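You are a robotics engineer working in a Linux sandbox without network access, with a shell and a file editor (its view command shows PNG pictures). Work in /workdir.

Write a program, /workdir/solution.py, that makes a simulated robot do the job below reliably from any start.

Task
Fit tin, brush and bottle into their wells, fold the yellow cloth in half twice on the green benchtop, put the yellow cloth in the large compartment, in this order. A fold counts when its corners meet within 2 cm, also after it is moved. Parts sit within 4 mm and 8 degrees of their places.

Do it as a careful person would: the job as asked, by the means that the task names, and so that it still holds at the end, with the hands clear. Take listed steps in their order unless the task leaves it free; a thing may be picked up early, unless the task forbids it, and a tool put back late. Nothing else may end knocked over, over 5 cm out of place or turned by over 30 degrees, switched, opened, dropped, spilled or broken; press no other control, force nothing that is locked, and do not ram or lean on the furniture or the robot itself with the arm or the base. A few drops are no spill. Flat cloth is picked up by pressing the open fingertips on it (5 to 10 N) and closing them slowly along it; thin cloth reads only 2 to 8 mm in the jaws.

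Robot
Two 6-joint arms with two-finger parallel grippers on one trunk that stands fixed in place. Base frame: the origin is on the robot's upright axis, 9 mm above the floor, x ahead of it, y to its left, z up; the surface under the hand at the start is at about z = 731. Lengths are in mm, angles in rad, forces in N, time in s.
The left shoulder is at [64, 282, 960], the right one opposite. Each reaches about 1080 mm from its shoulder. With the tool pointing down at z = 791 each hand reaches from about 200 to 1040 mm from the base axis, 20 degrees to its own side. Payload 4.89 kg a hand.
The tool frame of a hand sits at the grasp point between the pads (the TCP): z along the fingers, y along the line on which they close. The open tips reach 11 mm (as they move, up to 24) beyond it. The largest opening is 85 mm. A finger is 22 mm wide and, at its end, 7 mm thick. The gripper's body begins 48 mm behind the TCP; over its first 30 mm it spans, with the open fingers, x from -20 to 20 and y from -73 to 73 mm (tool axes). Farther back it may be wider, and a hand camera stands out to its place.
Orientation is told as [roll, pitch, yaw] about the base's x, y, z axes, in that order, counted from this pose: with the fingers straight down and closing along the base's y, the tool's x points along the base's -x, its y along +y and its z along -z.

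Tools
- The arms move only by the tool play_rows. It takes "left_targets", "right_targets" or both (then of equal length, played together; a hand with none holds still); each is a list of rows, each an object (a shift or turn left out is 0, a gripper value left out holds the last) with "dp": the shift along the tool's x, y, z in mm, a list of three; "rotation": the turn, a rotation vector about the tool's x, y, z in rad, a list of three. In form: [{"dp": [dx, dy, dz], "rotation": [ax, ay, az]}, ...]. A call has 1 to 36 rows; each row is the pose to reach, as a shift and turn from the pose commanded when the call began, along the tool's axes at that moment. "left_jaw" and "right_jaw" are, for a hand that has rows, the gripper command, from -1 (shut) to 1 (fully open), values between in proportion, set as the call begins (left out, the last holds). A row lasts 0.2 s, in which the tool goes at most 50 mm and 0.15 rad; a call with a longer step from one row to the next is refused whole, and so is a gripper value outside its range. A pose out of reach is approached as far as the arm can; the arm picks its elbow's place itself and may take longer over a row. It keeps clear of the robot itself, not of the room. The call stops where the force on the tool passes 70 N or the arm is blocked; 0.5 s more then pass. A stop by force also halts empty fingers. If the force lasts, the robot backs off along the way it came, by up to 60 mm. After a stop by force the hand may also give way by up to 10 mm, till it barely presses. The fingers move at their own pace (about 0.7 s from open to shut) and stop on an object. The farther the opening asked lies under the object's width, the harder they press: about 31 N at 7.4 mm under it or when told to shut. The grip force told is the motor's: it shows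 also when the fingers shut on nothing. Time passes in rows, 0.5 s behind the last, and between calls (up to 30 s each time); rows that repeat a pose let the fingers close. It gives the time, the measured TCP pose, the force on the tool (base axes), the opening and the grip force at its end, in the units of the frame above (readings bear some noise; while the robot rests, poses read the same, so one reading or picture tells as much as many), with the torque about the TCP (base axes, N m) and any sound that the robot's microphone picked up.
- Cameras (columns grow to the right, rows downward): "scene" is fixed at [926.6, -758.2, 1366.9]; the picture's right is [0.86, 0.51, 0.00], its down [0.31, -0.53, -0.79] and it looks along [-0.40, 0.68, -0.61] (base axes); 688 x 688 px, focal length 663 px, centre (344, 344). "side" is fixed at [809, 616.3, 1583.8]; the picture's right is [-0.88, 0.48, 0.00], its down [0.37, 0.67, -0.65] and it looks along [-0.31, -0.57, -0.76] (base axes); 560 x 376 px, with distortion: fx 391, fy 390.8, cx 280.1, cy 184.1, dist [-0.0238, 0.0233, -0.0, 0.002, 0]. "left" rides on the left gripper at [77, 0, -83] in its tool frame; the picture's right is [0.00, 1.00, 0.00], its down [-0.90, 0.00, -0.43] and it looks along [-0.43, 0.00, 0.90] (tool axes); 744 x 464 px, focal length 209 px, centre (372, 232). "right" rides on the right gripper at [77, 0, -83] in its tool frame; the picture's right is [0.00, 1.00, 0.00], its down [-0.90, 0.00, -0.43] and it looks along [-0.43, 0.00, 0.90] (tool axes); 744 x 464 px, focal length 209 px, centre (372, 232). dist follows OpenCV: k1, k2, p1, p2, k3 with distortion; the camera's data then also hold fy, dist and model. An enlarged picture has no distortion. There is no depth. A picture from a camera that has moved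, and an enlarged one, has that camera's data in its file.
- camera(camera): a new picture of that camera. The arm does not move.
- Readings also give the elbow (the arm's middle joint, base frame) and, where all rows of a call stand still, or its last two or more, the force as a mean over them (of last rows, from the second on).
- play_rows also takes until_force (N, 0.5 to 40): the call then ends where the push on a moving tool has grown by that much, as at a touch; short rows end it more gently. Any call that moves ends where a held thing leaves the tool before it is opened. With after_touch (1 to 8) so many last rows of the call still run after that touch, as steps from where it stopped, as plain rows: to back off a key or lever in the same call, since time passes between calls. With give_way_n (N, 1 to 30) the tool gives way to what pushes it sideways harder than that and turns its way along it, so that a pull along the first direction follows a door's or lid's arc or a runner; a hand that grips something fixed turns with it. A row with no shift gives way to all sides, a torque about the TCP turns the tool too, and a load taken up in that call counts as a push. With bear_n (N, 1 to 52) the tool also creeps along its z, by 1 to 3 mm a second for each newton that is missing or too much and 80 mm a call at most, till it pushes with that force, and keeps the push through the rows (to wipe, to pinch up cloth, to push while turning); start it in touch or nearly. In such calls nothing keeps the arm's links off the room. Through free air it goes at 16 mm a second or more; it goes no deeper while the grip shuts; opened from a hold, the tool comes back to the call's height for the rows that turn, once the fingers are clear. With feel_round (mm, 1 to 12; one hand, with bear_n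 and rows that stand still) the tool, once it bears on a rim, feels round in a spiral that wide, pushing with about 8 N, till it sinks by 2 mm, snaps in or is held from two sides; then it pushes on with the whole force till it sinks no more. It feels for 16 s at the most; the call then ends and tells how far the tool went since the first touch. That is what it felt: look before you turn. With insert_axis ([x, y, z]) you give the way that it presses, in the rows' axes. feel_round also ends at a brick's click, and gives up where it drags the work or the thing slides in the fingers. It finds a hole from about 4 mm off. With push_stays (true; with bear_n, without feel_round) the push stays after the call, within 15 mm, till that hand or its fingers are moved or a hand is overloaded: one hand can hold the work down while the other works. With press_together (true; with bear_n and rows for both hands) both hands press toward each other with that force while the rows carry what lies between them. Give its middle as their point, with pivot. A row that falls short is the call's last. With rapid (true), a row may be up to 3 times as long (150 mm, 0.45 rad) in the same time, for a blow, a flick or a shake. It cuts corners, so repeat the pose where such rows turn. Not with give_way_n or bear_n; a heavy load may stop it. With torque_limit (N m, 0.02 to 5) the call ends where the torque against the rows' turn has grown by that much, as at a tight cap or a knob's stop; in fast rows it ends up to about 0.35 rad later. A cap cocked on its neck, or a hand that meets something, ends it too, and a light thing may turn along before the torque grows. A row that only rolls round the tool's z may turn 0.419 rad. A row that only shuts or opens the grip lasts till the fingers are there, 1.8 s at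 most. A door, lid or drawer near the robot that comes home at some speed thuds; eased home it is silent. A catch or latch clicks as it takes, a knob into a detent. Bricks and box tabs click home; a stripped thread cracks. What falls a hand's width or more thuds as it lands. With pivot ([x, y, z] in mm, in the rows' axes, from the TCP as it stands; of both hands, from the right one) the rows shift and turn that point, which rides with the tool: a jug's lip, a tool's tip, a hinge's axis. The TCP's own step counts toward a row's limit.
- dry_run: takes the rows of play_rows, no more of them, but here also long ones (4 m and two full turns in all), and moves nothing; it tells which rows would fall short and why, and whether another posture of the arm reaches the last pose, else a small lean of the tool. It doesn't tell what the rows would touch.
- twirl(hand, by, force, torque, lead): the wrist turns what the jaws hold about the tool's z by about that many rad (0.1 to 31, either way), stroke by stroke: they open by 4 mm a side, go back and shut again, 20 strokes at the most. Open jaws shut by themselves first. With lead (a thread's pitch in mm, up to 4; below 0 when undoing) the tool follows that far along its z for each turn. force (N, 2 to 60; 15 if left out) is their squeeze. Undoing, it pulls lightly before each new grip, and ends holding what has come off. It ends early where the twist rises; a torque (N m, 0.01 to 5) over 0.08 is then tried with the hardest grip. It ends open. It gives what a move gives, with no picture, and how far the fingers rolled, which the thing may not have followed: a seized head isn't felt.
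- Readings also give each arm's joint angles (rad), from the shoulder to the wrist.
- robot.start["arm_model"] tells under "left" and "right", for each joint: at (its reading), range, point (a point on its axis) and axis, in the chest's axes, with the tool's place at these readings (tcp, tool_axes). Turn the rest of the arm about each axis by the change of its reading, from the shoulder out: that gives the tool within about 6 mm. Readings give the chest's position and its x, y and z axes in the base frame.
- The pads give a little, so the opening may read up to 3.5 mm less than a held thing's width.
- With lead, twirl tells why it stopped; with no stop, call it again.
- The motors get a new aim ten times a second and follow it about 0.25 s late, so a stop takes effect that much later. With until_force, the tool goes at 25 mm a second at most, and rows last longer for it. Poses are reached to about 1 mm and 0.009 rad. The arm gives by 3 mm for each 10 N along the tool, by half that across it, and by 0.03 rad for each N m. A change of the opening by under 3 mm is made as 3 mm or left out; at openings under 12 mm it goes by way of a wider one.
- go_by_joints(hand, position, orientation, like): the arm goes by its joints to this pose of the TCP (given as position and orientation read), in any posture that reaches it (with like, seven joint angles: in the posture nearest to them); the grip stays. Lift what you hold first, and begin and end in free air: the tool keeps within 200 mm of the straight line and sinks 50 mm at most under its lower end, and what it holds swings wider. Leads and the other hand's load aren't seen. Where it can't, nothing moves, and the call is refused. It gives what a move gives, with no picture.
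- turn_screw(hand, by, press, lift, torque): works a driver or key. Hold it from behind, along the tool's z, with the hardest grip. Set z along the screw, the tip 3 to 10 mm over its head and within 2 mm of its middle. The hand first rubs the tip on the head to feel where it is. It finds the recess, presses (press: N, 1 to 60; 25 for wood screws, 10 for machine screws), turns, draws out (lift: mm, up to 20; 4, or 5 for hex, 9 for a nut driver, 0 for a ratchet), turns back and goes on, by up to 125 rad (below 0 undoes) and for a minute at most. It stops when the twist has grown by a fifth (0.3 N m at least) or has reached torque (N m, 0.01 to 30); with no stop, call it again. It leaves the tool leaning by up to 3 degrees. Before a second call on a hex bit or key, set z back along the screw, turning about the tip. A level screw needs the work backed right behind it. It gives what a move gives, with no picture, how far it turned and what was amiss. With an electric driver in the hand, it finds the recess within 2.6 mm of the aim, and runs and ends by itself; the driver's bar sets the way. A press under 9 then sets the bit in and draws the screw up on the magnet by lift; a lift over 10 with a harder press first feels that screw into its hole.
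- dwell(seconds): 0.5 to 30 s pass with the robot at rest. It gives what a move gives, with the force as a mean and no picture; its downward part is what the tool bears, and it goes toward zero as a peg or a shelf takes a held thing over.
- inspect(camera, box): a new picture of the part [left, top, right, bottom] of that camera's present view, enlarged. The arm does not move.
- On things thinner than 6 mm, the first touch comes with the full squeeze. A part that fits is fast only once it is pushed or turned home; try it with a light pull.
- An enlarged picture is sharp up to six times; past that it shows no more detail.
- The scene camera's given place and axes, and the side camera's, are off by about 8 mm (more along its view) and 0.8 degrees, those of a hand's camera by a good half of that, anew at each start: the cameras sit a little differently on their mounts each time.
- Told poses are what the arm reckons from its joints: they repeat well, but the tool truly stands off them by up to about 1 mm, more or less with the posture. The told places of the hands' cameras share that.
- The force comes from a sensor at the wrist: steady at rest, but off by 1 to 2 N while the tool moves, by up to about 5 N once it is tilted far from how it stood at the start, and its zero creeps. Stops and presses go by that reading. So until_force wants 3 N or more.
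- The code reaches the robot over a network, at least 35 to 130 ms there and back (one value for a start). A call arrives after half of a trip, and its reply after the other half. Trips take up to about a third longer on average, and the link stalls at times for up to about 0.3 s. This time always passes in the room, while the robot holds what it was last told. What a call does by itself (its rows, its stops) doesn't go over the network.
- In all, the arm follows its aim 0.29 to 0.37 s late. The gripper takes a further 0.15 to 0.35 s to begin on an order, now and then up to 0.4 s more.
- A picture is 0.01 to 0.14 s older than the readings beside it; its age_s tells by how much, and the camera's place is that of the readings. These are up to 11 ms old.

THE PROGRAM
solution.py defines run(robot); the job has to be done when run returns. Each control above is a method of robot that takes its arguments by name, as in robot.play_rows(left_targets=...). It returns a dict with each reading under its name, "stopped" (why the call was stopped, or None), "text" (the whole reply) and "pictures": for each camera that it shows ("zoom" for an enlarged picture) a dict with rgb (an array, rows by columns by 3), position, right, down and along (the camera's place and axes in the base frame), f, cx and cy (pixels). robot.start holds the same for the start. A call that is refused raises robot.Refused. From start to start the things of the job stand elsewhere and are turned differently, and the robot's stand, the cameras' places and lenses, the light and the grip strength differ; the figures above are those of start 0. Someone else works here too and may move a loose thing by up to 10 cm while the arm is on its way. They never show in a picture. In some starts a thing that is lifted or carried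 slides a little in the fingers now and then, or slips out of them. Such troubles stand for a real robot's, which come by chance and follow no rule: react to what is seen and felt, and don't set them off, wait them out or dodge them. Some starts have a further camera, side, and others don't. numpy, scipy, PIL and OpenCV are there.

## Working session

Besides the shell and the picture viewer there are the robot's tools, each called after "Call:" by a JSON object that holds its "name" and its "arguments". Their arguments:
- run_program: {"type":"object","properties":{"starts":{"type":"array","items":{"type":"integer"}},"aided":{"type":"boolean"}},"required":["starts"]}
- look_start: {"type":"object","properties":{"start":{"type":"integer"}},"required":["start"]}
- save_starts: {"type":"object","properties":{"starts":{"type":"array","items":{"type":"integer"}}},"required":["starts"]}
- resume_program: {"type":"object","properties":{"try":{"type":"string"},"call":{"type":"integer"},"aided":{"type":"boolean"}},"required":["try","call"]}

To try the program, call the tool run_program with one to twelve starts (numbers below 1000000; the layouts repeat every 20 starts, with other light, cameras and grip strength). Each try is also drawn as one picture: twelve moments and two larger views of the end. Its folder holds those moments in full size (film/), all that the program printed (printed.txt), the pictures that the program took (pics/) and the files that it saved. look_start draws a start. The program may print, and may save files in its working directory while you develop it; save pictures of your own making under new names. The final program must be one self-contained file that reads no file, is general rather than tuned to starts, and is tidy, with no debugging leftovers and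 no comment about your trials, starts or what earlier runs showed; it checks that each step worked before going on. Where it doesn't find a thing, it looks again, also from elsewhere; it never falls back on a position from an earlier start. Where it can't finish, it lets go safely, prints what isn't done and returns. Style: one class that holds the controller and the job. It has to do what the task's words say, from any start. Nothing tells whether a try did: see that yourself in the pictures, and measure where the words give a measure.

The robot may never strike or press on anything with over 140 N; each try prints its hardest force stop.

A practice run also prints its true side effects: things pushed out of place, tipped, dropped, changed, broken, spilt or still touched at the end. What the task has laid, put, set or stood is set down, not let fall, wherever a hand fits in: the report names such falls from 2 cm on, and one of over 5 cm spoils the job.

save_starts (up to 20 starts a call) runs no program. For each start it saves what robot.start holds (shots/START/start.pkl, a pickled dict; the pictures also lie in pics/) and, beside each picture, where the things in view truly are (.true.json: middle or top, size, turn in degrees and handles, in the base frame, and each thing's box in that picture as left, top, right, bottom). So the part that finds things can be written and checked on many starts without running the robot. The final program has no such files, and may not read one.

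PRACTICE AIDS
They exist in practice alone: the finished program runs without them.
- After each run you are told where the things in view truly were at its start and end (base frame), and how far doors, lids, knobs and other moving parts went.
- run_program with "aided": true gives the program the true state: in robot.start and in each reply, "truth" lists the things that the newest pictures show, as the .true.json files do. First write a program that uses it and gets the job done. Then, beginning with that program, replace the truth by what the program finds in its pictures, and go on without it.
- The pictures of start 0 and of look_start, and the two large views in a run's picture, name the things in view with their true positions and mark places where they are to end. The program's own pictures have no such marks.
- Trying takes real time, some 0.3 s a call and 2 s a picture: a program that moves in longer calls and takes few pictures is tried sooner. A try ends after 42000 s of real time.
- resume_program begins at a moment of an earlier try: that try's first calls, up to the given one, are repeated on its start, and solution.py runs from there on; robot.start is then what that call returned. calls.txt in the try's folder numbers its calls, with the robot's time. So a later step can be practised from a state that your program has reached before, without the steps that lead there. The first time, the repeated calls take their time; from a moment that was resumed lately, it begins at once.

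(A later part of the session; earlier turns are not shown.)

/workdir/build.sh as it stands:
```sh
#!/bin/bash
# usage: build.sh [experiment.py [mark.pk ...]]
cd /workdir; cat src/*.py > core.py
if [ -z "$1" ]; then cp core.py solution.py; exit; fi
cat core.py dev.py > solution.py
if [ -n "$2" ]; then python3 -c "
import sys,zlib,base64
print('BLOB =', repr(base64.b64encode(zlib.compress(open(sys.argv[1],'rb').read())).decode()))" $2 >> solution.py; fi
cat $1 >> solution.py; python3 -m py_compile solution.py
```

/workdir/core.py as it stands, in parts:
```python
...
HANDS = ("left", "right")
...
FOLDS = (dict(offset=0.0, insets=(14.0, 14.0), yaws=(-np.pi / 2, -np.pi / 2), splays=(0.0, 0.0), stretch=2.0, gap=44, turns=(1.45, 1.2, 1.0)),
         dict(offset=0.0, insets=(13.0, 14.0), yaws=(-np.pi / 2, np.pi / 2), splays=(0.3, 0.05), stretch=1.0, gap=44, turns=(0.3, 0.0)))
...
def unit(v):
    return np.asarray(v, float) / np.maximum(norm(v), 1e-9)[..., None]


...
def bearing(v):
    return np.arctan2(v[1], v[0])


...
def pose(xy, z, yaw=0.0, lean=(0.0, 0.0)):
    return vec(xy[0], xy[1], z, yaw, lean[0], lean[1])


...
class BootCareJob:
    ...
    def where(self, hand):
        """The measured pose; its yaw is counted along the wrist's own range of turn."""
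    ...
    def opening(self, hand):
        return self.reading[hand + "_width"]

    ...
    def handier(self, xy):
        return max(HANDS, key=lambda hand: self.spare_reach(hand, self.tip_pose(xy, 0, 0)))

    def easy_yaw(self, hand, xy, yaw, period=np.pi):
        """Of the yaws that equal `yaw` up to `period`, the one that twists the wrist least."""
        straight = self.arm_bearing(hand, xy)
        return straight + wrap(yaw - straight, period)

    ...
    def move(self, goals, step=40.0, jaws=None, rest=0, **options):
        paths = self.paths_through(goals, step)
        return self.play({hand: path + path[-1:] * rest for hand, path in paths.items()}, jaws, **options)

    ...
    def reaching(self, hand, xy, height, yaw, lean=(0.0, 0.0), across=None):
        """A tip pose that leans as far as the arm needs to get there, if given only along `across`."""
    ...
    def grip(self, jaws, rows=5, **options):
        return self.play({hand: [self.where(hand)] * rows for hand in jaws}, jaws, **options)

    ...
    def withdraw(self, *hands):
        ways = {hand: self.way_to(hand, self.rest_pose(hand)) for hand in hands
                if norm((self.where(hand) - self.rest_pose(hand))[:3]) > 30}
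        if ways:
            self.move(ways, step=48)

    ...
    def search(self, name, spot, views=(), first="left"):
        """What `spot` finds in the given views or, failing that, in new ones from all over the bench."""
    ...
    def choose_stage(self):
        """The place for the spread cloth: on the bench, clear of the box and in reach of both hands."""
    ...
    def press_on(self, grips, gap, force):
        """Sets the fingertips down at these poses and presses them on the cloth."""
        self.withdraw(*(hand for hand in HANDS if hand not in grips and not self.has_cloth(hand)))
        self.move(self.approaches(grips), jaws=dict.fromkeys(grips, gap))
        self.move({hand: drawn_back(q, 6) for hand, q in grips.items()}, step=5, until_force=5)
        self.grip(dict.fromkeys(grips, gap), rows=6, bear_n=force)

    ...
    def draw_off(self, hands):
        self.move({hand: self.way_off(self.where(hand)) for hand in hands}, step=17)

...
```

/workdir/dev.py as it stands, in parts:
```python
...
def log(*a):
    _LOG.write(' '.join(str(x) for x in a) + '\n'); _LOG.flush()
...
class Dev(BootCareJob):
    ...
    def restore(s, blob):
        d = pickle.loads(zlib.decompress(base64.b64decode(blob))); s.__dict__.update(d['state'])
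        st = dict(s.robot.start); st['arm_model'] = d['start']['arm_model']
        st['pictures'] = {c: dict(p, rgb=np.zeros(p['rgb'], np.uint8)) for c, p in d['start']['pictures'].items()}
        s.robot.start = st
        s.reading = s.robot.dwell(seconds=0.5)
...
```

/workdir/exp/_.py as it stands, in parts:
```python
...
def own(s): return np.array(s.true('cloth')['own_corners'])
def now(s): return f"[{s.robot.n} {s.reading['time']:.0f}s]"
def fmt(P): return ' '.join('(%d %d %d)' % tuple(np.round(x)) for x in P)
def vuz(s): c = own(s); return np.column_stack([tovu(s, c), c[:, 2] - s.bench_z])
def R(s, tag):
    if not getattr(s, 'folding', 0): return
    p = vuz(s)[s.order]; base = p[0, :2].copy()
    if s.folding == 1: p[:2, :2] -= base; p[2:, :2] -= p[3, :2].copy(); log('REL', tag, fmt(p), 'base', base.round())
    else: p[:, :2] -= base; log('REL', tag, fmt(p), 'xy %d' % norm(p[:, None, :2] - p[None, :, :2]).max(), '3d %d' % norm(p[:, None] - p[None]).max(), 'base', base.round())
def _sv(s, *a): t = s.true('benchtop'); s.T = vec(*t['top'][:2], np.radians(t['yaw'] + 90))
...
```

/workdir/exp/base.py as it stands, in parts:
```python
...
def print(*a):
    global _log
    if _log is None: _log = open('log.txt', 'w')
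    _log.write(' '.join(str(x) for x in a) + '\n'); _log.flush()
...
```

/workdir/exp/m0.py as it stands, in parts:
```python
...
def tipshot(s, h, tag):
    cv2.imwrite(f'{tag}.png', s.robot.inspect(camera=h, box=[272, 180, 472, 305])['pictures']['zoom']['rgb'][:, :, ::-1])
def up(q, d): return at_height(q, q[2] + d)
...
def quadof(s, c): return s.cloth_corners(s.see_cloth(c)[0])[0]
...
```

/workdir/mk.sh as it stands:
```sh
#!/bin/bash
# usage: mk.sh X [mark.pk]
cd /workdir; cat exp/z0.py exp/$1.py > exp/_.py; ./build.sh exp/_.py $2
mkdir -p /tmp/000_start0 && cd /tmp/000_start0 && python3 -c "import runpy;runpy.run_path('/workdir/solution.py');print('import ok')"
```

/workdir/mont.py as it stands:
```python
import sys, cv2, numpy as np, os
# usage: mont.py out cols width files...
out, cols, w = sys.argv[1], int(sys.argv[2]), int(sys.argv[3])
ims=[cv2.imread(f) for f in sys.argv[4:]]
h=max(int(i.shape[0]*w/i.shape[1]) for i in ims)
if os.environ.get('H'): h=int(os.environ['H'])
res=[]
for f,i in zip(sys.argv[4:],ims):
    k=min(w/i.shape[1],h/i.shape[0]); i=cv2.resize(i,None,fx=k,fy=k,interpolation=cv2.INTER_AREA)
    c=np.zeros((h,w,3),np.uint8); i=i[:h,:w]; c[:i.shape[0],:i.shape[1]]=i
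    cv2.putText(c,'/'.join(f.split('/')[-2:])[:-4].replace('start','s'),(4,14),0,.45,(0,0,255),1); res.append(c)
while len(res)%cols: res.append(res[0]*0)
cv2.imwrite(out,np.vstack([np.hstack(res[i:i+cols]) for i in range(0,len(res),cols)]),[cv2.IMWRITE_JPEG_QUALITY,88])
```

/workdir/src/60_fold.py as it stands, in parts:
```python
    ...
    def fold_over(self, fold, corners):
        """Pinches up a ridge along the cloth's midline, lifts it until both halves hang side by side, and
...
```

Call:
{"name": "run_program", "arguments": {"starts": [0,1,2,3,4,5,6,7,8,9,10,13], "aided": true}}

```text
start 0: the program ran to its end; ended at 844 s after 324 calls; force stops 0; side effects: none; picture: runs/065_start0/film.png
truly, at the start (base frame, mm): red balm tin middle [557.0, 405.0, 743.0], turned 30.0 degrees; boot brush middle [581.0, 296.0, 745.0], turned 75.0 degrees; small oil bottle middle [532.0, 163.0, 764.0], turned -27.0 degrees; yellow cloth middle [764.0, 230.0, 752.0], its own corners [[713.0, 371.0, 736.0], [737.0, 219.0, 731.0], [889.0, 146.0, 731.0], [675.0, 188.0, 731.0]], 28% lying open; green benchtop top [816.0, -4.0, 731.0], turned -86.0 degrees; large compartment top [644.0, -351.0, 735.0], turned -86.0 degrees; black care box middle [684.0, -348.0, 746.0], turned -86.0 degrees
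truly, at the end (base frame, mm): red balm tin middle [557.0, 405.0, 743.0], turned 30.0 degrees; boot brush middle [478.0, 544.0, 745.0], turned 34.0 degrees; small oil bottle middle [577.0, 550.0, 764.0], turned 18.0 degrees; yellow cloth middle [637.0, -351.0, 743.0], its own corners [[540.0, -309.0, 743.0], [540.0, -320.0, 751.0], [607.0, -251.0, 743.0], [587.0, -256.0, 735.0]], 29% lying open; green benchtop top [816.0, -4.0, 731.0], turned -86.0 degrees; large compartment top [644.0, -351.0, 735.0], turned -86.0 degrees; black care box middle [684.0, -348.0, 746.0], turned -86.0 degrees

start 1: the program ran to its end; ended at 938 s after 355 calls; force stops 0; side effects: none; picture: runs/065_start1/film.png
truly, at the start (base frame, mm): red balm tin middle [582.0, 324.0, 751.0], turned -137.0 degrees; boot brush middle [585.0, -10.0, 752.0], turned 22.0 degrees; small oil bottle middle [558.0, 186.0, 771.0], turned -73.0 degrees; yellow cloth middle [741.0, 256.0, 756.0], its own corners [[762.0, 378.0, 739.0], [712.0, 272.0, 739.0], [797.0, 130.0, 739.0], [654.0, 283.0, 739.0]], 29% lying open; green benchtop top [836.0, -50.0, 738.0], turned -84.0 degrees; large compartment top [674.0, -402.0, 742.0], turned -84.0 degrees; black care box middle [714.0, -398.0, 753.0], turned -84.0 degrees
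truly, at the end (base frame, mm): red balm tin middle [479.0, 485.0, 751.0], turned -113.0 degrees; boot brush middle [578.0, 496.0, 752.0], turned 23.0 degrees; small oil bottle middle [677.0, 506.0, 771.0], turned -42.0 degrees; yellow cloth middle [704.0, -103.0, 748.0], its own corners [[722.0, 11.0, 757.0], [713.0, -3.0, 750.0], [714.0, -88.0, 739.0], [748.0, -86.0, 739.0]], 29% lying open; green benchtop top [836.0, -50.0, 738.0], turned -84.0 degrees; large compartment top [674.0, -402.0, 742.0], turned -84.0 degrees; black care box middle [714.0, -398.0, 753.0], turned -84.0 degrees

start 2: the program ran to its end; ended at 1205 s after 450 calls; force stops 0; side effects: none; picture: runs/065_start2/film.png
truly, at the start (base frame, mm): red balm tin middle [628.0, 229.0, 752.0], turned -89.0 degrees; boot brush middle [532.0, -122.0, 753.0], turned -160.0 degrees; small oil bottle middle [511.0, -32.0, 772.0], turned 55.0 degrees; yellow cloth middle [776.0, -64.0, 760.0], its own corners [[734.0, 43.0, 740.0], [759.0, -67.0, 740.0], [892.0, -172.0, 740.0], [702.0, -55.0, 742.0]], 27% lying open; green benchtop top [758.0, -275.0, 739.0], turned -103.0 degrees; large compartment top [494.0, -558.0, 743.0], turned -103.0 degrees; black care box middle [533.0, -567.0, 754.0], turned -103.0 degrees
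truly, at the end (base frame, mm): red balm tin middle [594.0, 348.0, 752.0], turned -75.0 degrees; boot brush middle [692.0, 326.0, 753.0], turned -177.0 degrees; small oil bottle middle [790.0, 302.0, 772.0], turned 86.0 degrees; yellow cloth middle [493.0, -554.0, 749.0], its own corners [[456.0, -458.0, 747.0], [445.0, -459.0, 744.0], [432.0, -471.0, 748.0], [455.0, -463.0, 750.0]], 27% lying open; green benchtop top [758.0, -275.0, 739.0], turned -103.0 degrees; large compartment top [494.0, -558.0, 743.0], turned -103.0 degrees; black care box middle [533.0, -567.0, 754.0], turned -103.0 degrees

start 3: the program ran to its end; ended at 1176 s after 431 calls; force stops 0; side effects: none; picture: runs/065_start3/film.png
truly, at the start (base frame, mm): red balm tin middle [546.0, 24.0, 762.0], turned 173.0 degrees; boot brush middle [417.0, 266.0, 764.0], turned 143.0 degrees; small oil bottle middle [392.0, 361.0, 783.0], turned -53.0 degrees; yellow cloth middle [626.0, 223.0, 769.0], its own corners [[606.0, 377.0, 754.0], [635.0, 222.0, 751.0], [730.0, 125.0, 751.0], [541.0, 222.0, 753.0]], 29% lying open; green benchtop top [684.0, -5.0, 750.0], turned -85.0 degrees; large compartment top [521.0, -357.0, 754.0], turned -85.0 degrees; black care box middle [561.0, -353.0, 765.0], turned -85.0 degrees
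truly, at the end (base frame, mm): red balm tin middle [336.0, 536.0, 762.0], turned -105.0 degrees; boot brush middle [434.0, 545.0, 764.0], turned -142.0 degrees; small oil bottle middle [535.0, 555.0, 783.0], turned -32.0 degrees; yellow cloth middle [526.0, -353.0, 763.0], its own corners [[431.0, -298.0, 758.0], [485.0, -261.0, 770.0], [491.0, -257.0, 770.0], [453.0, -299.0, 766.0]], 27% lying open; green benchtop top [684.0, -5.0, 750.0], turned -85.0 degrees; large compartment top [521.0, -357.0, 754.0], turned -85.0 degrees; black care box middle [561.0, -353.0, 765.0], turned -85.0 degrees

start 4: the program ran to its end; ended at 1024 s after 379 calls; force stops 0; side effects: none; picture: runs/065_start4/film.png
truly, at the start (base frame, mm): red balm tin middle [556.0, 440.0, 747.0], turned -161.0 degrees; boot brush middle [556.0, 287.0, 749.0], turned -55.0 degrees; small oil bottle middle [489.0, 173.0, 768.0], turned 25.0 degrees; yellow cloth middle [721.0, 323.0, 760.0], its own corners [[708.0, 441.0, 735.0], [710.0, 316.0, 735.0], [813.0, 251.0, 739.0], [683.0, 329.0, 739.0]], 18% lying open; green benchtop top [815.0, 97.0, 735.0], turned -83.0 degrees; large compartment top [663.0, -260.0, 739.0], turned -83.0 degrees; black care box middle [703.0, -255.0, 750.0], turned -83.0 degrees
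truly, at the end (base frame, mm): red balm tin middle [447.0, 626.0, 747.0], turned -133.0 degrees; boot brush middle [547.0, 639.0, 749.0], turned 39.0 degrees; small oil bottle middle [645.0, 650.0, 768.0], turned 75.0 degrees; yellow cloth middle [662.0, -264.0, 746.0], its own corners [[620.0, -202.0, 743.0], [588.0, -186.0, 739.0], [586.0, -184.0, 743.0], [581.0, -203.0, 739.0]], 26% lying open; green benchtop top [815.0, 97.0, 735.0], turned -83.0 degrees; large compartment top [663.0, -260.0, 739.0], turned -83.0 degrees; black care box middle [703.0, -255.0, 750.0], turned -83.0 degrees

start 5: the program ran to its end; ended at 1168 s after 453 calls; force stops 0; side effects: none; picture: runs/065_start5/film.png
truly, at the start (base frame, mm): red balm tin middle [408.0, 463.0, 745.0], turned -81.0 degrees; boot brush middle [518.0, 261.0, 746.0], turned 65.0 degrees; small oil bottle middle [447.0, 398.0, 765.0], turned -127.0 degrees; yellow cloth middle [660.0, 397.0, 750.0], its own corners [[655.0, 551.0, 733.0], [651.0, 394.0, 733.0], [760.0, 289.0, 733.0], [572.0, 398.0, 737.0]], 31% lying open; green benchtop top [769.0, 147.0, 732.0], turned -78.0 degrees; large compartment top [650.0, -222.0, 736.0], turned -78.0 degrees; black care box middle [689.0, -214.0, 747.0], turned -78.0 degrees
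truly, at the end (base frame, mm): red balm tin middle [357.0, 640.0, 745.0], turned -115.0 degrees; boot brush middle [454.0, 662.0, 746.0], turned 48.0 degrees; small oil bottle middle [553.0, 683.0, 765.0], turned -102.0 degrees; yellow cloth middle [666.0, 99.0, 735.0], its own corners [[821.0, 180.0, 733.0], [511.0, 152.0, 734.0], [504.0, 154.0, 734.0], [793.0, 190.0, 739.0]], 49% lying open; green benchtop top [769.0, 147.0, 732.0], turned -78.0 degrees; large compartment top [650.0, -222.0, 736.0], turned -78.0 degrees; black care box middle [689.0, -214.0, 747.0], turned -78.0 degrees

start 6: the program ran to its end; ended at 900 s after 445 calls; force stops 0; side effects: none; picture: runs/065_start6/film.png
truly, at the start (base frame, mm): red balm tin middle [578.0, 584.0, 743.0], turned 2.0 degrees; boot brush middle [542.0, 415.0, 745.0], turned -42.0 degrees; small oil bottle middle [530.0, 292.0, 764.0], turned -160.0 degrees; yellow cloth middle [712.0, 398.0, 749.0], its own corners [[642.0, 492.0, 732.0], [693.0, 392.0, 732.0], [860.0, 345.0, 732.0], [628.0, 363.0, 732.0]], 30% lying open; green benchtop top [827.0, 205.0, 731.0], turned -77.0 degrees; large compartment top [712.0, -166.0, 735.0], turned -77.0 degrees; black care box middle [751.0, -157.0, 746.0], turned -77.0 degrees
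truly, at the end (base frame, mm): red balm tin middle [578.0, 584.0, 743.0], turned 2.0 degrees; boot brush middle [407.0, 692.0, 745.0], turned 60.0 degrees; small oil bottle middle [502.0, 716.0, 764.0], turned -106.0 degrees; yellow cloth middle [671.0, 198.0, 733.0], its own corners [[558.0, 12.0, 740.0], [494.0, 311.0, 744.0], [790.0, 388.0, 732.0], [851.0, 85.0, 739.0]], 99% lying open; green benchtop top [827.0, 205.0, 731.0], turned -77.0 degrees; large compartment top [712.0, -166.0, 735.0], turned -77.0 degrees

start 7: the program ran to its end; ended at 969 s after 361 calls; force stops 0; side effects: none; picture: runs/065_start7/film.png
truly, at the start (base frame, mm): red balm tin middle [418.0, 394.0, 745.0], turned -27.0 degrees; boot brush middle [400.0, 174.0, 746.0], turned -174.0 degrees; small oil bottle middle [362.0, 95.0, 765.0], turned -62.0 degrees; yellow cloth middle [579.0, 266.0, 754.0], its own corners [[534.0, 379.0, 734.0], [537.0, 259.0, 733.0], [706.0, 198.0, 733.0], [491.0, 245.0, 734.0]], 28% lying open; green benchtop top [666.0, 54.0, 732.0], turned -81.0 degrees; large compartment top [526.0, -307.0, 736.0], turned -81.0 degrees; black care box middle [565.0, -301.0, 747.0], turned -81.0 degrees
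truly, at the end (base frame, mm): red balm tin middle [279.0, 573.0, 745.0], turned 19.0 degrees; boot brush middle [379.0, 585.0, 746.0], turned -130.0 degrees; small oil bottle middle [477.0, 601.0, 765.0], turned 9.0 degrees; yellow cloth middle [519.0, -309.0, 746.0], its own corners [[472.0, -212.0, 760.0], [442.0, -265.0, 767.0], [420.0, -290.0, 758.0], [447.0, -256.0, 747.0]], 30% lying open; green benchtop top [666.0, 54.0, 732.0], turned -81.0 degrees; large compartment top [526.0, -307.0, 736.0], turned -81.0 degrees; black care box middle [565.0, -301.0, 747.0], turned -81.0 degrees

start 8: the program ran to its end; ended at 987 s after 374 calls; force stops 0; side effects: none; picture: runs/065_start8/film.png
truly, at the start (base frame, mm): red balm tin middle [549.0, 269.0, 748.0], turned 10.0 degrees; boot brush middle [524.0, 158.0, 750.0], turned -5.0 degrees; small oil bottle middle [576.0, -37.0, 769.0], turned -52.0 degrees; yellow cloth middle [734.0, 53.0, 755.0], its own corners [[790.0, 193.0, 737.0], [728.0, 49.0, 737.0], [802.0, -89.0, 737.0], [638.0, 93.0, 737.0]], 32% lying open; green benchtop top [739.0, -168.0, 736.0], turned -102.0 degrees; large compartment top [479.0, -455.0, 740.0], turned -102.0 degrees; black care box middle [518.0, -463.0, 751.0], turned -102.0 degrees
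truly, at the end (base frame, mm): red balm tin middle [566.0, 450.0, 748.0], turned 29.0 degrees; boot brush middle [662.0, 431.0, 750.0], turned 14.0 degrees; small oil bottle middle [759.0, 411.0, 769.0], turned -16.0 degrees; yellow cloth middle [476.0, -455.0, 744.0], its own corners [[435.0, -362.0, 747.0], [427.0, -364.0, 742.0], [417.0, -364.0, 746.0], [429.0, -368.0, 750.0]], 27% lying open; green benchtop top [739.0, -168.0, 736.0], turned -102.0 degrees; large compartment top [479.0, -455.0, 740.0], turned -102.0 degrees; black care box middle [518.0, -463.0, 751.0], turned -102.0 degrees

start 9: the program ran to its end; ended at 795 s after 302 calls; force stops 0; side effects: none; picture: runs/065_start9/film.png
truly, at the start (base frame, mm): red balm tin middle [491.0, 303.0, 749.0], turned -18.0 degrees; boot brush middle [509.0, 181.0, 751.0], turned -135.0 degrees; small oil bottle middle [426.0, -58.0, 770.0], turned -17.0 degrees; yellow cloth middle [691.0, 160.0, 757.0], its own corners [[706.0, 282.0, 738.0], [652.0, 162.0, 743.0], [747.0, 19.0, 738.0], [602.0, 196.0, 738.0]], 30% lying open; green benchtop top [727.0, -160.0, 737.0], turned -96.0 degrees; large compartment top [501.0, -475.0, 741.0], turned -96.0 degrees; black care box middle [541.0, -478.0, 752.0], turned -96.0 degrees
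truly, at the end (base frame, mm): red balm tin middle [487.0, 439.0, 749.0], turned 1.0 degrees; boot brush middle [588.0, 426.0, 751.0], turned -169.0 degrees; small oil bottle middle [687.0, 417.0, 770.0], turned 37.0 degrees; yellow cloth middle [681.0, -128.0, 748.0], its own corners [[759.0, -159.0, 739.0], [722.0, -36.0, 740.0], [717.0, -26.0, 743.0], [742.0, -131.0, 738.0]], 29% lying open; green benchtop top [727.0, -160.0, 737.0], turned -96.0 degrees; large compartment top [501.0, -475.0, 741.0], turned -96.0 degrees

start 10: the program ran to its end; ended at 856 s after 314 calls; force stops 0; side effects: none; picture: runs/065_start10/film.png
truly, at the start (base frame, mm): red balm tin middle [568.0, 313.0, 757.0], turned -148.0 degrees; boot brush middle [477.0, 149.0, 758.0], turned -110.0 degrees; small oil bottle middle [481.0, -32.0, 777.0], turned -100.0 degrees; yellow cloth middle [687.0, 252.0, 764.0], its own corners [[662.0, 369.0, 745.0], [666.0, 253.0, 745.0], [794.0, 147.0, 745.0], [589.0, 246.0, 745.0]], 29% lying open; green benchtop top [741.0, -72.0, 744.0], turned -92.0 degrees; large compartment top [536.0, -401.0, 748.0], turned -92.0 degrees; black care box middle [576.0, -402.0, 759.0], turned -92.0 degrees
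truly, at the end (base frame, mm): red balm tin middle [460.0, 507.0, 757.0], turned -85.0 degrees; boot brush middle [560.0, 506.0, 758.0], turned -155.0 degrees; small oil bottle middle [661.0, 502.0, 777.0], turned -43.0 degrees; yellow cloth middle [537.0, -413.0, 755.0], its own corners [[462.0, -334.0, 756.0], [493.0, -321.0, 749.0], [482.0, -325.0, 749.0], [496.0, -338.0, 776.0]], 26% lying open; green benchtop top [741.0, -72.0, 744.0], turned -92.0 degrees; large compartment top [536.0, -401.0, 748.0], turned -92.0 degrees; black care box middle [576.0, -402.0, 759.0], turned -92.0 degrees

start 13: the program ran to its end; ended at 949 s after 363 calls; force stops 0; side effects: none; picture: runs/065_start13/film.png
truly, at the start (base frame, mm): red balm tin middle [787.0, 209.0, 742.0], turned 52.0 degrees; boot brush middle [692.0, 174.0, 744.0], turned 65.0 degrees; small oil bottle middle [543.0, -6.0, 763.0], turned -143.0 degrees; yellow cloth middle [833.0, 38.0, 753.0], its own corners [[860.0, 160.0, 731.0], [820.0, 35.0, 731.0], [858.0, -128.0, 731.0], [802.0, 70.0, 739.0]], 23% lying open; green benchtop top [806.0, -258.0, 730.0], turned -104.0 degrees; large compartment top [535.0, -534.0, 734.0], turned -104.0 degrees; black care box middle [573.0, -544.0, 745.0], turned -104.0 degrees
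truly, at the end (base frame, mm): red balm tin middle [651.0, 365.0, 742.0], turned 69.0 degrees; boot brush middle [750.0, 344.0, 744.0], turned 5.0 degrees; small oil bottle middle [847.0, 319.0, 763.0], turned -113.0 degrees; yellow cloth middle [534.0, -530.0, 738.0], its own corners [[494.0, -431.0, 737.0], [505.0, -449.0, 738.0], [498.0, -431.0, 752.0], [478.0, -445.0, 741.0]], 26% lying open; green benchtop top [806.0, -258.0, 730.0], turned -104.0 degrees; large compartment top [535.0, -534.0, 734.0], turned -104.0 degrees; black care box middle [573.0, -544.0, 745.0], turned -104.0 degrees
```

```bash
cd /workdir; cat > a12.py <<'E'
import sys,glob,re
def P(l): return [[int(x) for x in p.split()] for p in re.findall(r'\(([^)]*)\)',l)]
def S(p): return ' '.join(','.join(map(str,x)) for x in p)
for f in sorted(glob.glob(f'runs/{sys.argv[1]}*/log.txt')):
    out=[];sees=0;n=f.split('/')[1].split('start')[1]
    def flush():
        if out: print(n,' '.join(out)); out.clear()
    for l in open(f):
        l=l.strip()
        if l.startswith('SEE'): sees+=1; v=l.split()[1][1:]; out and out.append('v'+v)
        elif l.startswith('MARK flat'): flush(); out.append(f'S{sees}'); sees=0
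        elif l.startswith('plan') and not re.match(r'plan \[0\.\s+(1.45|0.3)\s+0.7',l): out.append(re.sub(r'\s+',' ',l[4:]))
        elif l.startswith('VARIANT'): out.append('<'+l[8:]+'>')
        elif l.startswith('LIFTED'): out.append('w'+l[7:].replace(' ',''))
        elif l.startswith('REL fold1'): p=P(l); out.append(f'F1 {S(p[1:3])} z{p[0][2]},{p[3][2]}')
        elif l.startswith('REL fold2') or l.startswith('REL stowed'):
            m=re.search(r'xy (\d+) 3d (\d+)',l); p=P(l); out.append(('| F2' if 'fold' in l else '| B')+f' {m[1]}/{m[2]}'+(f' z{p[0][2]} {S(p[1:])}' if int(m[1])<45 else ''))
        elif l.startswith('JUDGE'): out.append('['+l[6:]+']')
        elif l.startswith('LOST'): out.append('LOST')
        elif l.startswith('STOW'): out.append(l.split()[1])
        elif l.startswith('Traceback'): out.append('CRASH')
        elif l.startswith('REOPEN'): out or out.append(f'(S{sees})'); flush(); sees=-1
    out or out.append(f'(S{sees})'); flush()
E
python3 a12.py 065
```

```text
0 S4 F1 -5,3,1 -9,-3,13 z0,0 v123 <o1 0 hem 13 0.3 o2 0> w[4.3,4.0] | F2 12/25 z3 -12,5,1 -10,3,26 -4,8,4 v140 | B 27/31 z10 -19,-15,6 8,-18,22 4,0,11 v152
0 S7 F1 -4,3,9 -3,2,1 z0,0 v295 <o1 0 hem 20 0.3 o2 0> w[2.9,3.6] | F2 99/99 v312 | B 96/96 v324
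1 S6  [0. 1.2 0.7] F1 -12,20,18 -5,3,13 z1,1 v172 <o1 0 hem 20 0.3 o2 0> w[2.5,3.7] | F2 81/82 v189 | B 76/78 v201
1 S7  [0. 1.2 0.7] F1 14,13,20 19,9,19 z17,1 v337 <o1 0 hem 13 0.05 o2 0> w[2.8,4.0] | F2 100/102 v354
10 S5 F1 1,25,19 -4,4,4 z1,1 v133 <o1 3 hem 20 0.3 o2 3> w[2.3,3.5] | F2 65/65 v150
10 S6 F1 6,9,6 2,-25,22 z9,10 v285 <o1 3 hem 13 0.05 o2 3> w[3.5,3.5] | F2 35/36 z2 -3,-3,3 -11,4,29 -25,25,7 v302 | B 34/39 z5 -11,-4,5 4,-17,32 -31,-14,12 v314
13 S14 F1 8,31,1 19,15,9 z1,1 v333 <o1 0 hem 20 0.3 o2 0> w[4.7,3.1] | F2 23/26 z1 -22,0,2 -2,8,16 -8,-15,5 v350 | B 27/27 z7 -12,-17,11 4,1,22 15,-15,8 v363
2 S6 F1 -3,-3,14 -6,-1,16 z1,1 v170 <o1 0 hem 13 0.05 o2 0> w[2.6,3.2] | F2 69/69 v187 | B 103/104 v199
2 S11 F1 -6,11,8 -5,3,3 z11,1 v421 <o1 3 hem 13 0.3 o2 0> w[5.1,3.8] | F2 23/23 z1 -23,1,3 -2,5,6 0,5,2 v438 | B 27/27 z5 -10,-15,9 11,-2,11 10,3,8 v450
3 S7 F1 -8,-1,3 -11,2,13 z1,1 v167 <o1 3 hem 13 0.3 o2 0> w[2.8,3.6] | F2 59/59 v184 | B 72/74 v196
3 S10 F1 -4,-1,1 -10,-1,14 z1,7 v402 <o1 3 hem 20 0.3 o2 0> w[2.4,3.6] | F2 65/65 v419 | B 72/73 v431
4 S6 F1 3,-1,16 -6,-19,5 z0,0 v144 <o1 3 hem 20 0.3 o2 0> w[4.5,3.5] | F2 43/44 z1 -38,-8,0 4,1,7 2,9,0 v161 | B 8/11 z10 -4,-6,4 4,-3,13 -4,0,11 v174
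4 S8 F1 2,30,12 16,16,0 z0,0 v349 <o1 3 hem 13 0.05 o2 0> w[4.5,2.8] | F2 48/48 v366 | B 39/39 z8 -39,4,4 -32,22,8 -30,20,4 v379
5 S7 F1 4,-7,24 -1,0,10 z1,1 v198 <o1 3 hem 13 0.05 o2 0> w[4.8,3.1] | F2 46/47 v215 | B 15/17 z11 -6,-4,11 7,-1,22 6,6,10 v228
5 S9 F1 -18,1,1 -16,7,9 z5,1 v445 <o1 0 hem 13 0.3 o2 3> LOST
6 S4  None LOST
6 S7  None LOST
6 S7  None LOST
7 S7 F1 -35,34,1 -8,3,9 z2,1 v156 <o1 0 hem 20 0.3 o2 3> w[4.0,3.6] | F2 27/28 z6 4,21,1 -5,27,13 14,24,10 v173 | B 24/25 z12 -20,13,5 -21,2,20 -13,18,19 v186
7 S6 F1 -8,0,18 -16,-8,23 z1,1 v331 <o1 0 hem 13 0.05 o2 3> w[2.3,4.0] | F2 60/60 v348 | B 93/93 v361
8 S4 F1 3,3,1 0,4,11 z1,9 v114 <o1 0 hem 13 0.05 o2 3> w[5.5,3.6] | F2 20/20 z2 -15,-1,7 3,3,10 6,-2,9 v131 | B 22/22 z11 -5,-12,14 8,-2,17 13,2,17 v143
8 S10 F1 -31,10,1 -1,4,1 z2,1 v345 <o1 3 hem 13 0.3 o2 3> w[4.8,4.1] | F2 14/14 z1 -10,5,6 -4,11,4 3,9,5 v362 | B 18/18 z6 -10,-2,10 3,-3,14 7,4,11 v374
9 S11 F1 -31,32,1 -21,-9,3 z3,1 v284 <o1 3 hem 13 0.3 o2 3> w[2.5,5.3] | F2 139/139 v301
```

```bash
cd /workdir && R=runs/065_start; H=250 python3 mont.py view/m.jpg 5 330 ${R}7/v156.png ${R}9/v284.png ${R}10/v133.png ${R}4/v349.png ${R}8/v345.png ${R}0/tip0l.png ${R}0/tip1l.png ${R}3/tip0l.png ${R}4/tip0l.png ${R}8/tip0l.png ${R}0/twice0.png ${R}0/twice1.png ${R}3/twice0.png ${R}4/twice0.png ${R}8/twice0.png  ${R}0/v140.png ${R}0/v312.png ${R}3/v184.png ${R}4/v161.png ${R}8/v131.png; for s in 7 9 10 4; do awk '/MARK flat0/{print prev; p=1} /REOPEN/{exit} p; {prev=$0}' ${R}$s/log.txt | grep -E "^(SEE|REL)" | head -7 | cut -c1-140; done
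```

```text
SEE [141 356s] (138 216 1) (-164 186 20) (-154 -115 9) (154 -95 8) open 1.0 quad [312. 316. 311. 317.] stray 6 [2. 3. 2. 6.]
REL pinch (0 0 20) (263 30 1) (273 18 8) (0 0 8) base [-144.  187.]
REL down (0 0 2) (-35 34 1) (-7 3 9) (0 0 1) base [-124.   31.]
REL fold1 (0 0 2) (-35 34 1) (-8 3 9) (0 0 1) base [-124.   31.]
SEE [156 404s] (-159 65 1) (-124 31 2) (160 24 1) (152 28 9) open 0.52 quad [320. 159. 321. 156.] stray 6 [ 5. -0.  6.  3.]
REL pinch (0 0 2) (-29 34 1) (234 6 11) (248 2 1) xy 279 3d 279 base [-109.   27.]
REL down (0 0 6) (4 22 1) (-5 28 13) (14 24 10) xy 28 3d 29 base [33. 42.]
SEE [269 691s] (-216 -44 1) (78 -15 1) (80 282 1) (-214 255 25) open 0.99 quad [312. 317. 314. 314.] stray 14 [ 3. 14.  6. 12.]
REL pinch (0 0 24) (258 27 1) (260 29 1) (0 0 1) base [-195.  257.]
REL down (0 0 3) (-31 33 1) (-21 -9 3) (0 0 1) base [-186.  103.]
REL fold1 (0 0 3) (-31 32 1) (-21 -9 3) (0 0 1) base [-185.  102.]
SEE [284 741s] (96 97 1) (75 87 3) (-215 134 1) (-185 102 3) open 0.51 quad [318. 157. 318. 159.] stray 13 [ 2. 13.  5.  9.]
REL pinch (0 0 3) (-29 31 1) (231 -4 3) (253 5 1) xy 283 3d 283 base [-171.   95.]
REL down (0 0 2) (-36 102 6) (-28 93 3) (19 -26 2) xy 139 3d 139 base [12. 30.]
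SEE [118 308s] (-215 198 17) (-193 -111 11) (116 -79 1) (73 223 10) open 0.98 quad [315. 313. 300. 316.] stray 7 [2. 4. 4. 7.]
REL pinch (0 0 16) (257 22 10) (273 28 1) (0 0 11) base [-200.  199.]
REL down (0 0 1) (1 25 19) (-5 4 4) (0 0 1) base [-205.   29.]
REL fold1 (0 0 1) (1 25 19) (-4 4 4) (0 0 1) base [-205.   29.]
SEE [133 358s] (-205 29 1) (105 21 1) (101 25 4) (-204 54 19) open 0.51 quad [317. 160. 318. 156.] stray 8 [ 0. -0.  3.  8.]
REL pinch (0 0 1) (6 -6 13) (274 -28 4) (289 -40 1) xy 291 3d 291 base [-191.   55.]
REL down (0 0 1) (-3 45 1) (7 65 1) (15 4 1) xy 65 3d 65 base [-17.  -7.]
SEE [129 322s] (3 187 13) (-306 186 11) (-306 -126 10) (5 -122 0) open 1.0 quad [313. 313. 313. 318.] stray 5 [ 2.  5. -1.  1.]
REL pinch (0 0 11) (271 3 12) (259 3 0) (0 0 9) base [-285.  184.]
REL down (0 0 0) (3 -1 16) (-6 -18 5) (0 0 0) base [-295.   59.]
REL fold1 (0 0 0) (3 -1 16) (-6 -19 5) (0 0 0) base [-294.   58.]
SEE [144 372s] (-291 57 16) (-294 58 0) (19 16 0) (13 -4 5) open 0.51 quad [315. 156. 316. 158.] stray 4 [ 3.  1.  4. -0.]
REL pinch (0 0 0) (2 -1 16) (273 -55 5) (280 -35 0) xy 282 3d 282 base [-276.   55.]
REL down (0 0 1) (-39 -8 0) (3 1 7) (2 9 0) xy 44 3d 44 base [-99.  49.]
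```

View /workdir/view/m.jpg

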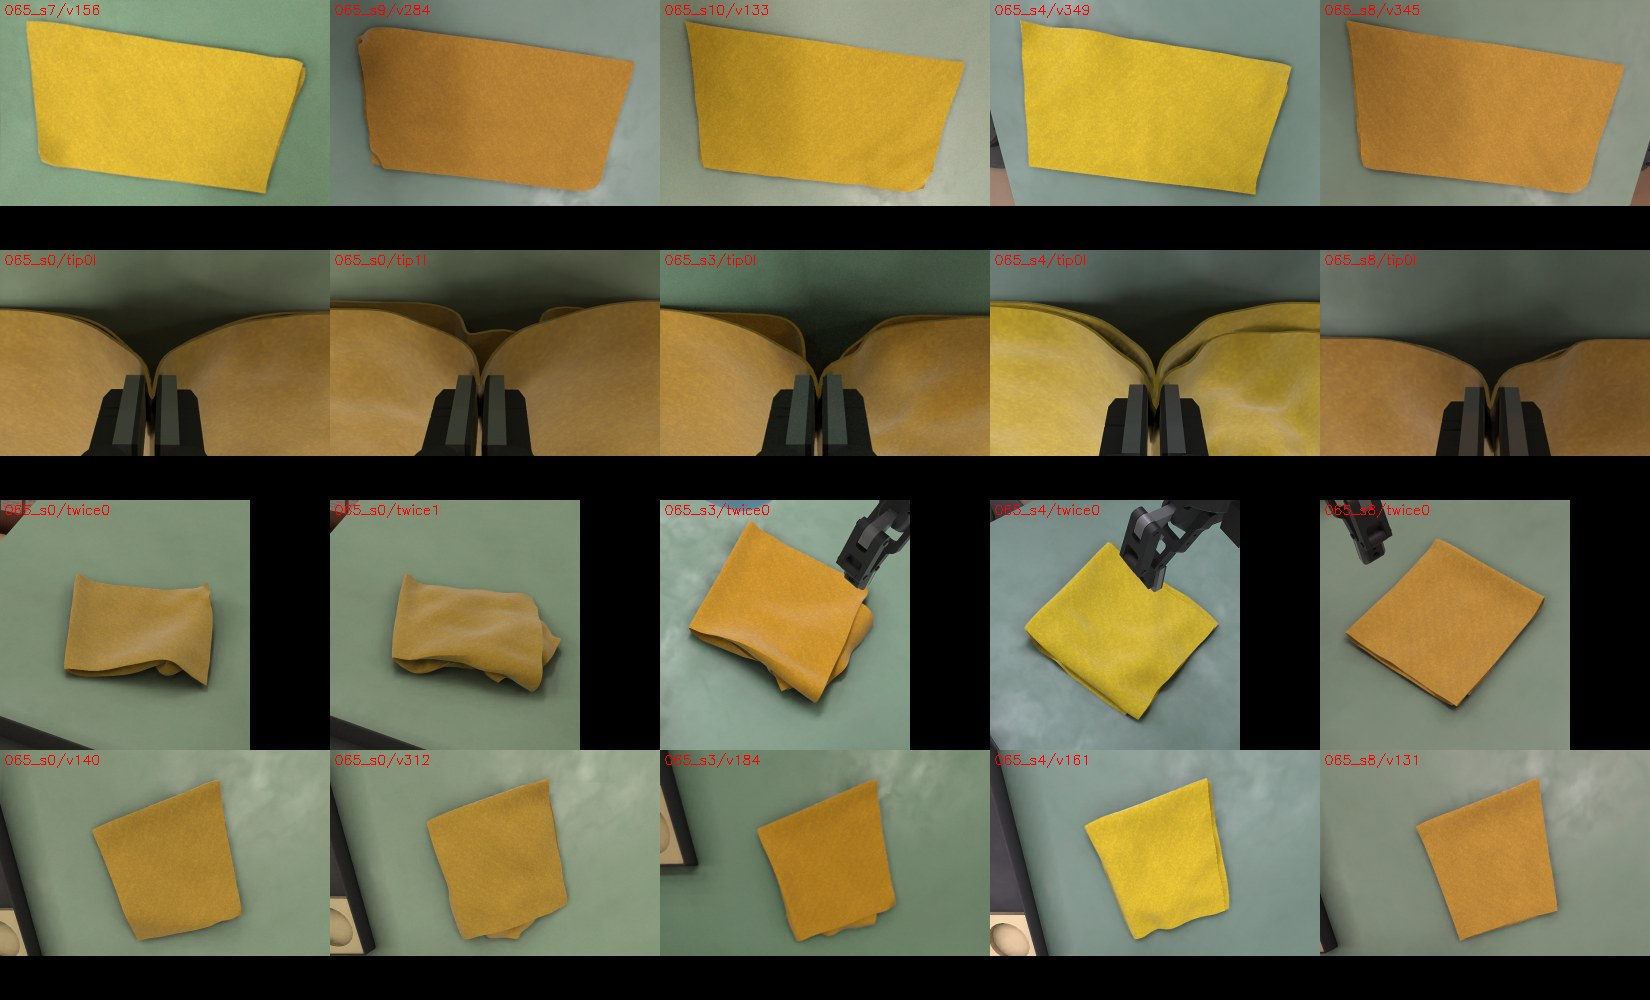

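```bash
cd /workdir && cat exp/m0.py - > exp/m2.py <<'E'
def zs(s, tag):
    s.robot.inspect(camera='scene', box=[200, 200, 500, 500]); log(tag, now(s), fmt(vuz(s)))
def press(s, i, secs, force=10):
    o = own(s)[:, :2]; out = unit(o[i] - o.mean(0)); h = s.handier(o[i]); xy = o[i] - 30 * out
    q = s.reaching(h, xy, 0, s.easy_yaw(h, xy, bearing(out)))
    s.press_on({h: q}, 0, 2); s.move({h: up(s.where(h), 3)}, rest=1); s.move({h: s.where(h) + pose(24 * out, 0)}, step=8); s.grip({h: 0}, bear_n=force)
    for k in range(int(secs // 5)): s.grip({h: 0}, rows=22, bear_n=force)
    zs(s, f'pressed {i} {secs}'); s.draw_off([h]); zs(s, 'after')
@guarded
def run(s):
    s.restore(BLOB); s.cycle = 0; s.folding = 0; s.picks = {}; _sv(s); s.choose_stage(); zs(s, 'start')
    press(s, 2, 0); press(s, 2, 10); press(s, 3, 40)
E
./mk.sh m2 runs/020_start0/mark_flat.pk
```

```text
import ok
```

Call:
{"name": "resume_program", "arguments": {"try": "020_start0", "call": 259, "aided": true}}

```text
start 0: the program ran to its end; ended at 850 s after 41 calls; force stops 0; side effects: none; picture: runs/066_start0/film.png
truly, at the start (base frame, mm): red balm tin middle [557.0, 405.0, 743.0], turned 30.0 degrees; boot brush middle [581.0, 296.0, 745.0], turned 75.0 degrees; small oil bottle middle [532.0, 163.0, 764.0], turned -27.0 degrees; yellow cloth middle [764.0, 230.0, 752.0], its own corners [[713.0, 371.0, 736.0], [737.0, 219.0, 731.0], [889.0, 146.0, 731.0], [675.0, 188.0, 731.0]], 28% lying open; green benchtop top [816.0, -4.0, 731.0], turned -86.0 degrees; large compartment top [644.0, -351.0, 735.0], turned -86.0 degrees; black care box middle [684.0, -348.0, 746.0], turned -86.0 degrees
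truly, at the end (base frame, mm): red balm tin middle [557.0, 405.0, 743.0], turned 30.0 degrees; boot brush middle [476.0, 543.0, 745.0], turned 35.0 degrees; small oil bottle middle [576.0, 549.0, 764.0], turned 20.0 degrees; yellow cloth middle [647.0, 14.0, 732.0], its own corners [[810.0, -137.0, 731.0], [789.0, 173.0, 740.0], [485.0, 160.0, 739.0], [498.0, -148.0, 738.0]], 100% lying open; green benchtop top [816.0, -4.0, 731.0], turned -86.0 degrees; large compartment top [644.0, -351.0, 735.0], turned -86.0 degrees; black care box middle [684.0, -348.0, 746.0], turned -86.0 degrees
```

```bash
cd /workdir; d=runs/$(ls runs | tail -1); cut -c1-170 $d/log.txt
```

```text
start [2 743s] (-7 -124 0) (-6 188 9) (-306 190 11) (-318 -111 7)
pressed 2 0 [10 762s] (-7 -124 0) (-6 188 9) (-311 195 0) (-318 -111 7)
after [12 764s] (-7 -124 0) (-6 188 9) (-310 194 8) (-318 -111 7)
pressed 2 10 [21 784s] (-7 -124 0) (-6 188 9) (-310 195 0) (-318 -111 7)
after [23 787s] (-7 -124 0) (-6 188 9) (-310 194 8) (-318 -111 7)
pressed 3 40 [39 848s] (-13 -130 0) (-13 180 9) (-318 189 8) (-330 -123 0)
after [41 850s] (-15 -132 0) (-15 178 9) (-319 187 8) (-327 -121 7)
END 849.8 real 237.21445870399475 cpu 1.149341809
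```

```bash
cd /workdir && cat exp/m0.py - > exp/m3.py <<'E'
def trial(s, c, k, share, deep, push, tilt):
    r, l = c[0] + share * (c[1] - c[0]), c[3] + share * (c[2] - c[3]); n = unit(r - l); yaw = bearing(n)
    L = lambda inset, t: s.reaching('left', l + inset * n, 11 * t, yaw, t * n, n)
    G = dict(left=L(deep - push, 0 if push else tilt), right=s.reaching('right', r - 14 * n, 3, yaw + np.pi, -0.3 * n, n))
    s.press_on(G, 44, 6)
    if push:
        d = s.where('left') - G['left']; s.move({'left': [L(deep, 0) + d]}, step=5, bear_n=6, rest=1); tipshot(s, 'left', f't{k}a')
        d = s.where('left') - L(deep, 0); s.move({'left': [L(deep, tilt / 2) + d, L(deep, tilt) + d]}, step=5, bear_n=6, rest=1)
    else: tipshot(s, 'left', f't{k}a')
    tipshot(s, 'left', f't{k}b')
    s.grip(dict.fromkeys(G, 0), rows=7, bear_n=7); w = [s.opening(h) for h in G]; Q = {h: s.where(h) for h in G}
    s.move({h: up(q, 25) for h, q in Q.items()}, step=9, rest=1); tipshot(s, 'left', f't{k}c'); log('TRIAL', k, deep, push, tilt, w, [s.opening(h) for h in G])
    s.move({h: up(q, 3) for h, q in Q.items()}, step=9); s.grip(dict.fromkeys(G, 0), bear_n=6); s.grip(dict.fromkeys(G, 44), bear_n=6); s.draw_off(HANDS); R(s, 'after')
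@guarded
def run(s):
    s.restore(BLOB); s.cycle = 0; s.folding = 0; s.picks = {}; _sv(s); s.choose_stage()
    c = quadof(s, s.corners); s.fold_over(FOLDS[0], c)
    for k, a in enumerate(((0.25, 17, 0, 0.3), (0.75, 17, 20, 0.3), (0.38, 17, 20, 0.15), (0.62, 20, 23, 0.3), (0.5, 15, 18, 0.3))):
        c = quadof(s, c); s.withdraw(*HANDS); trial(s, c, k, *a)
E
./mk.sh m3 runs/020_start0/mark_flat.pk
```

```text
import ok
```

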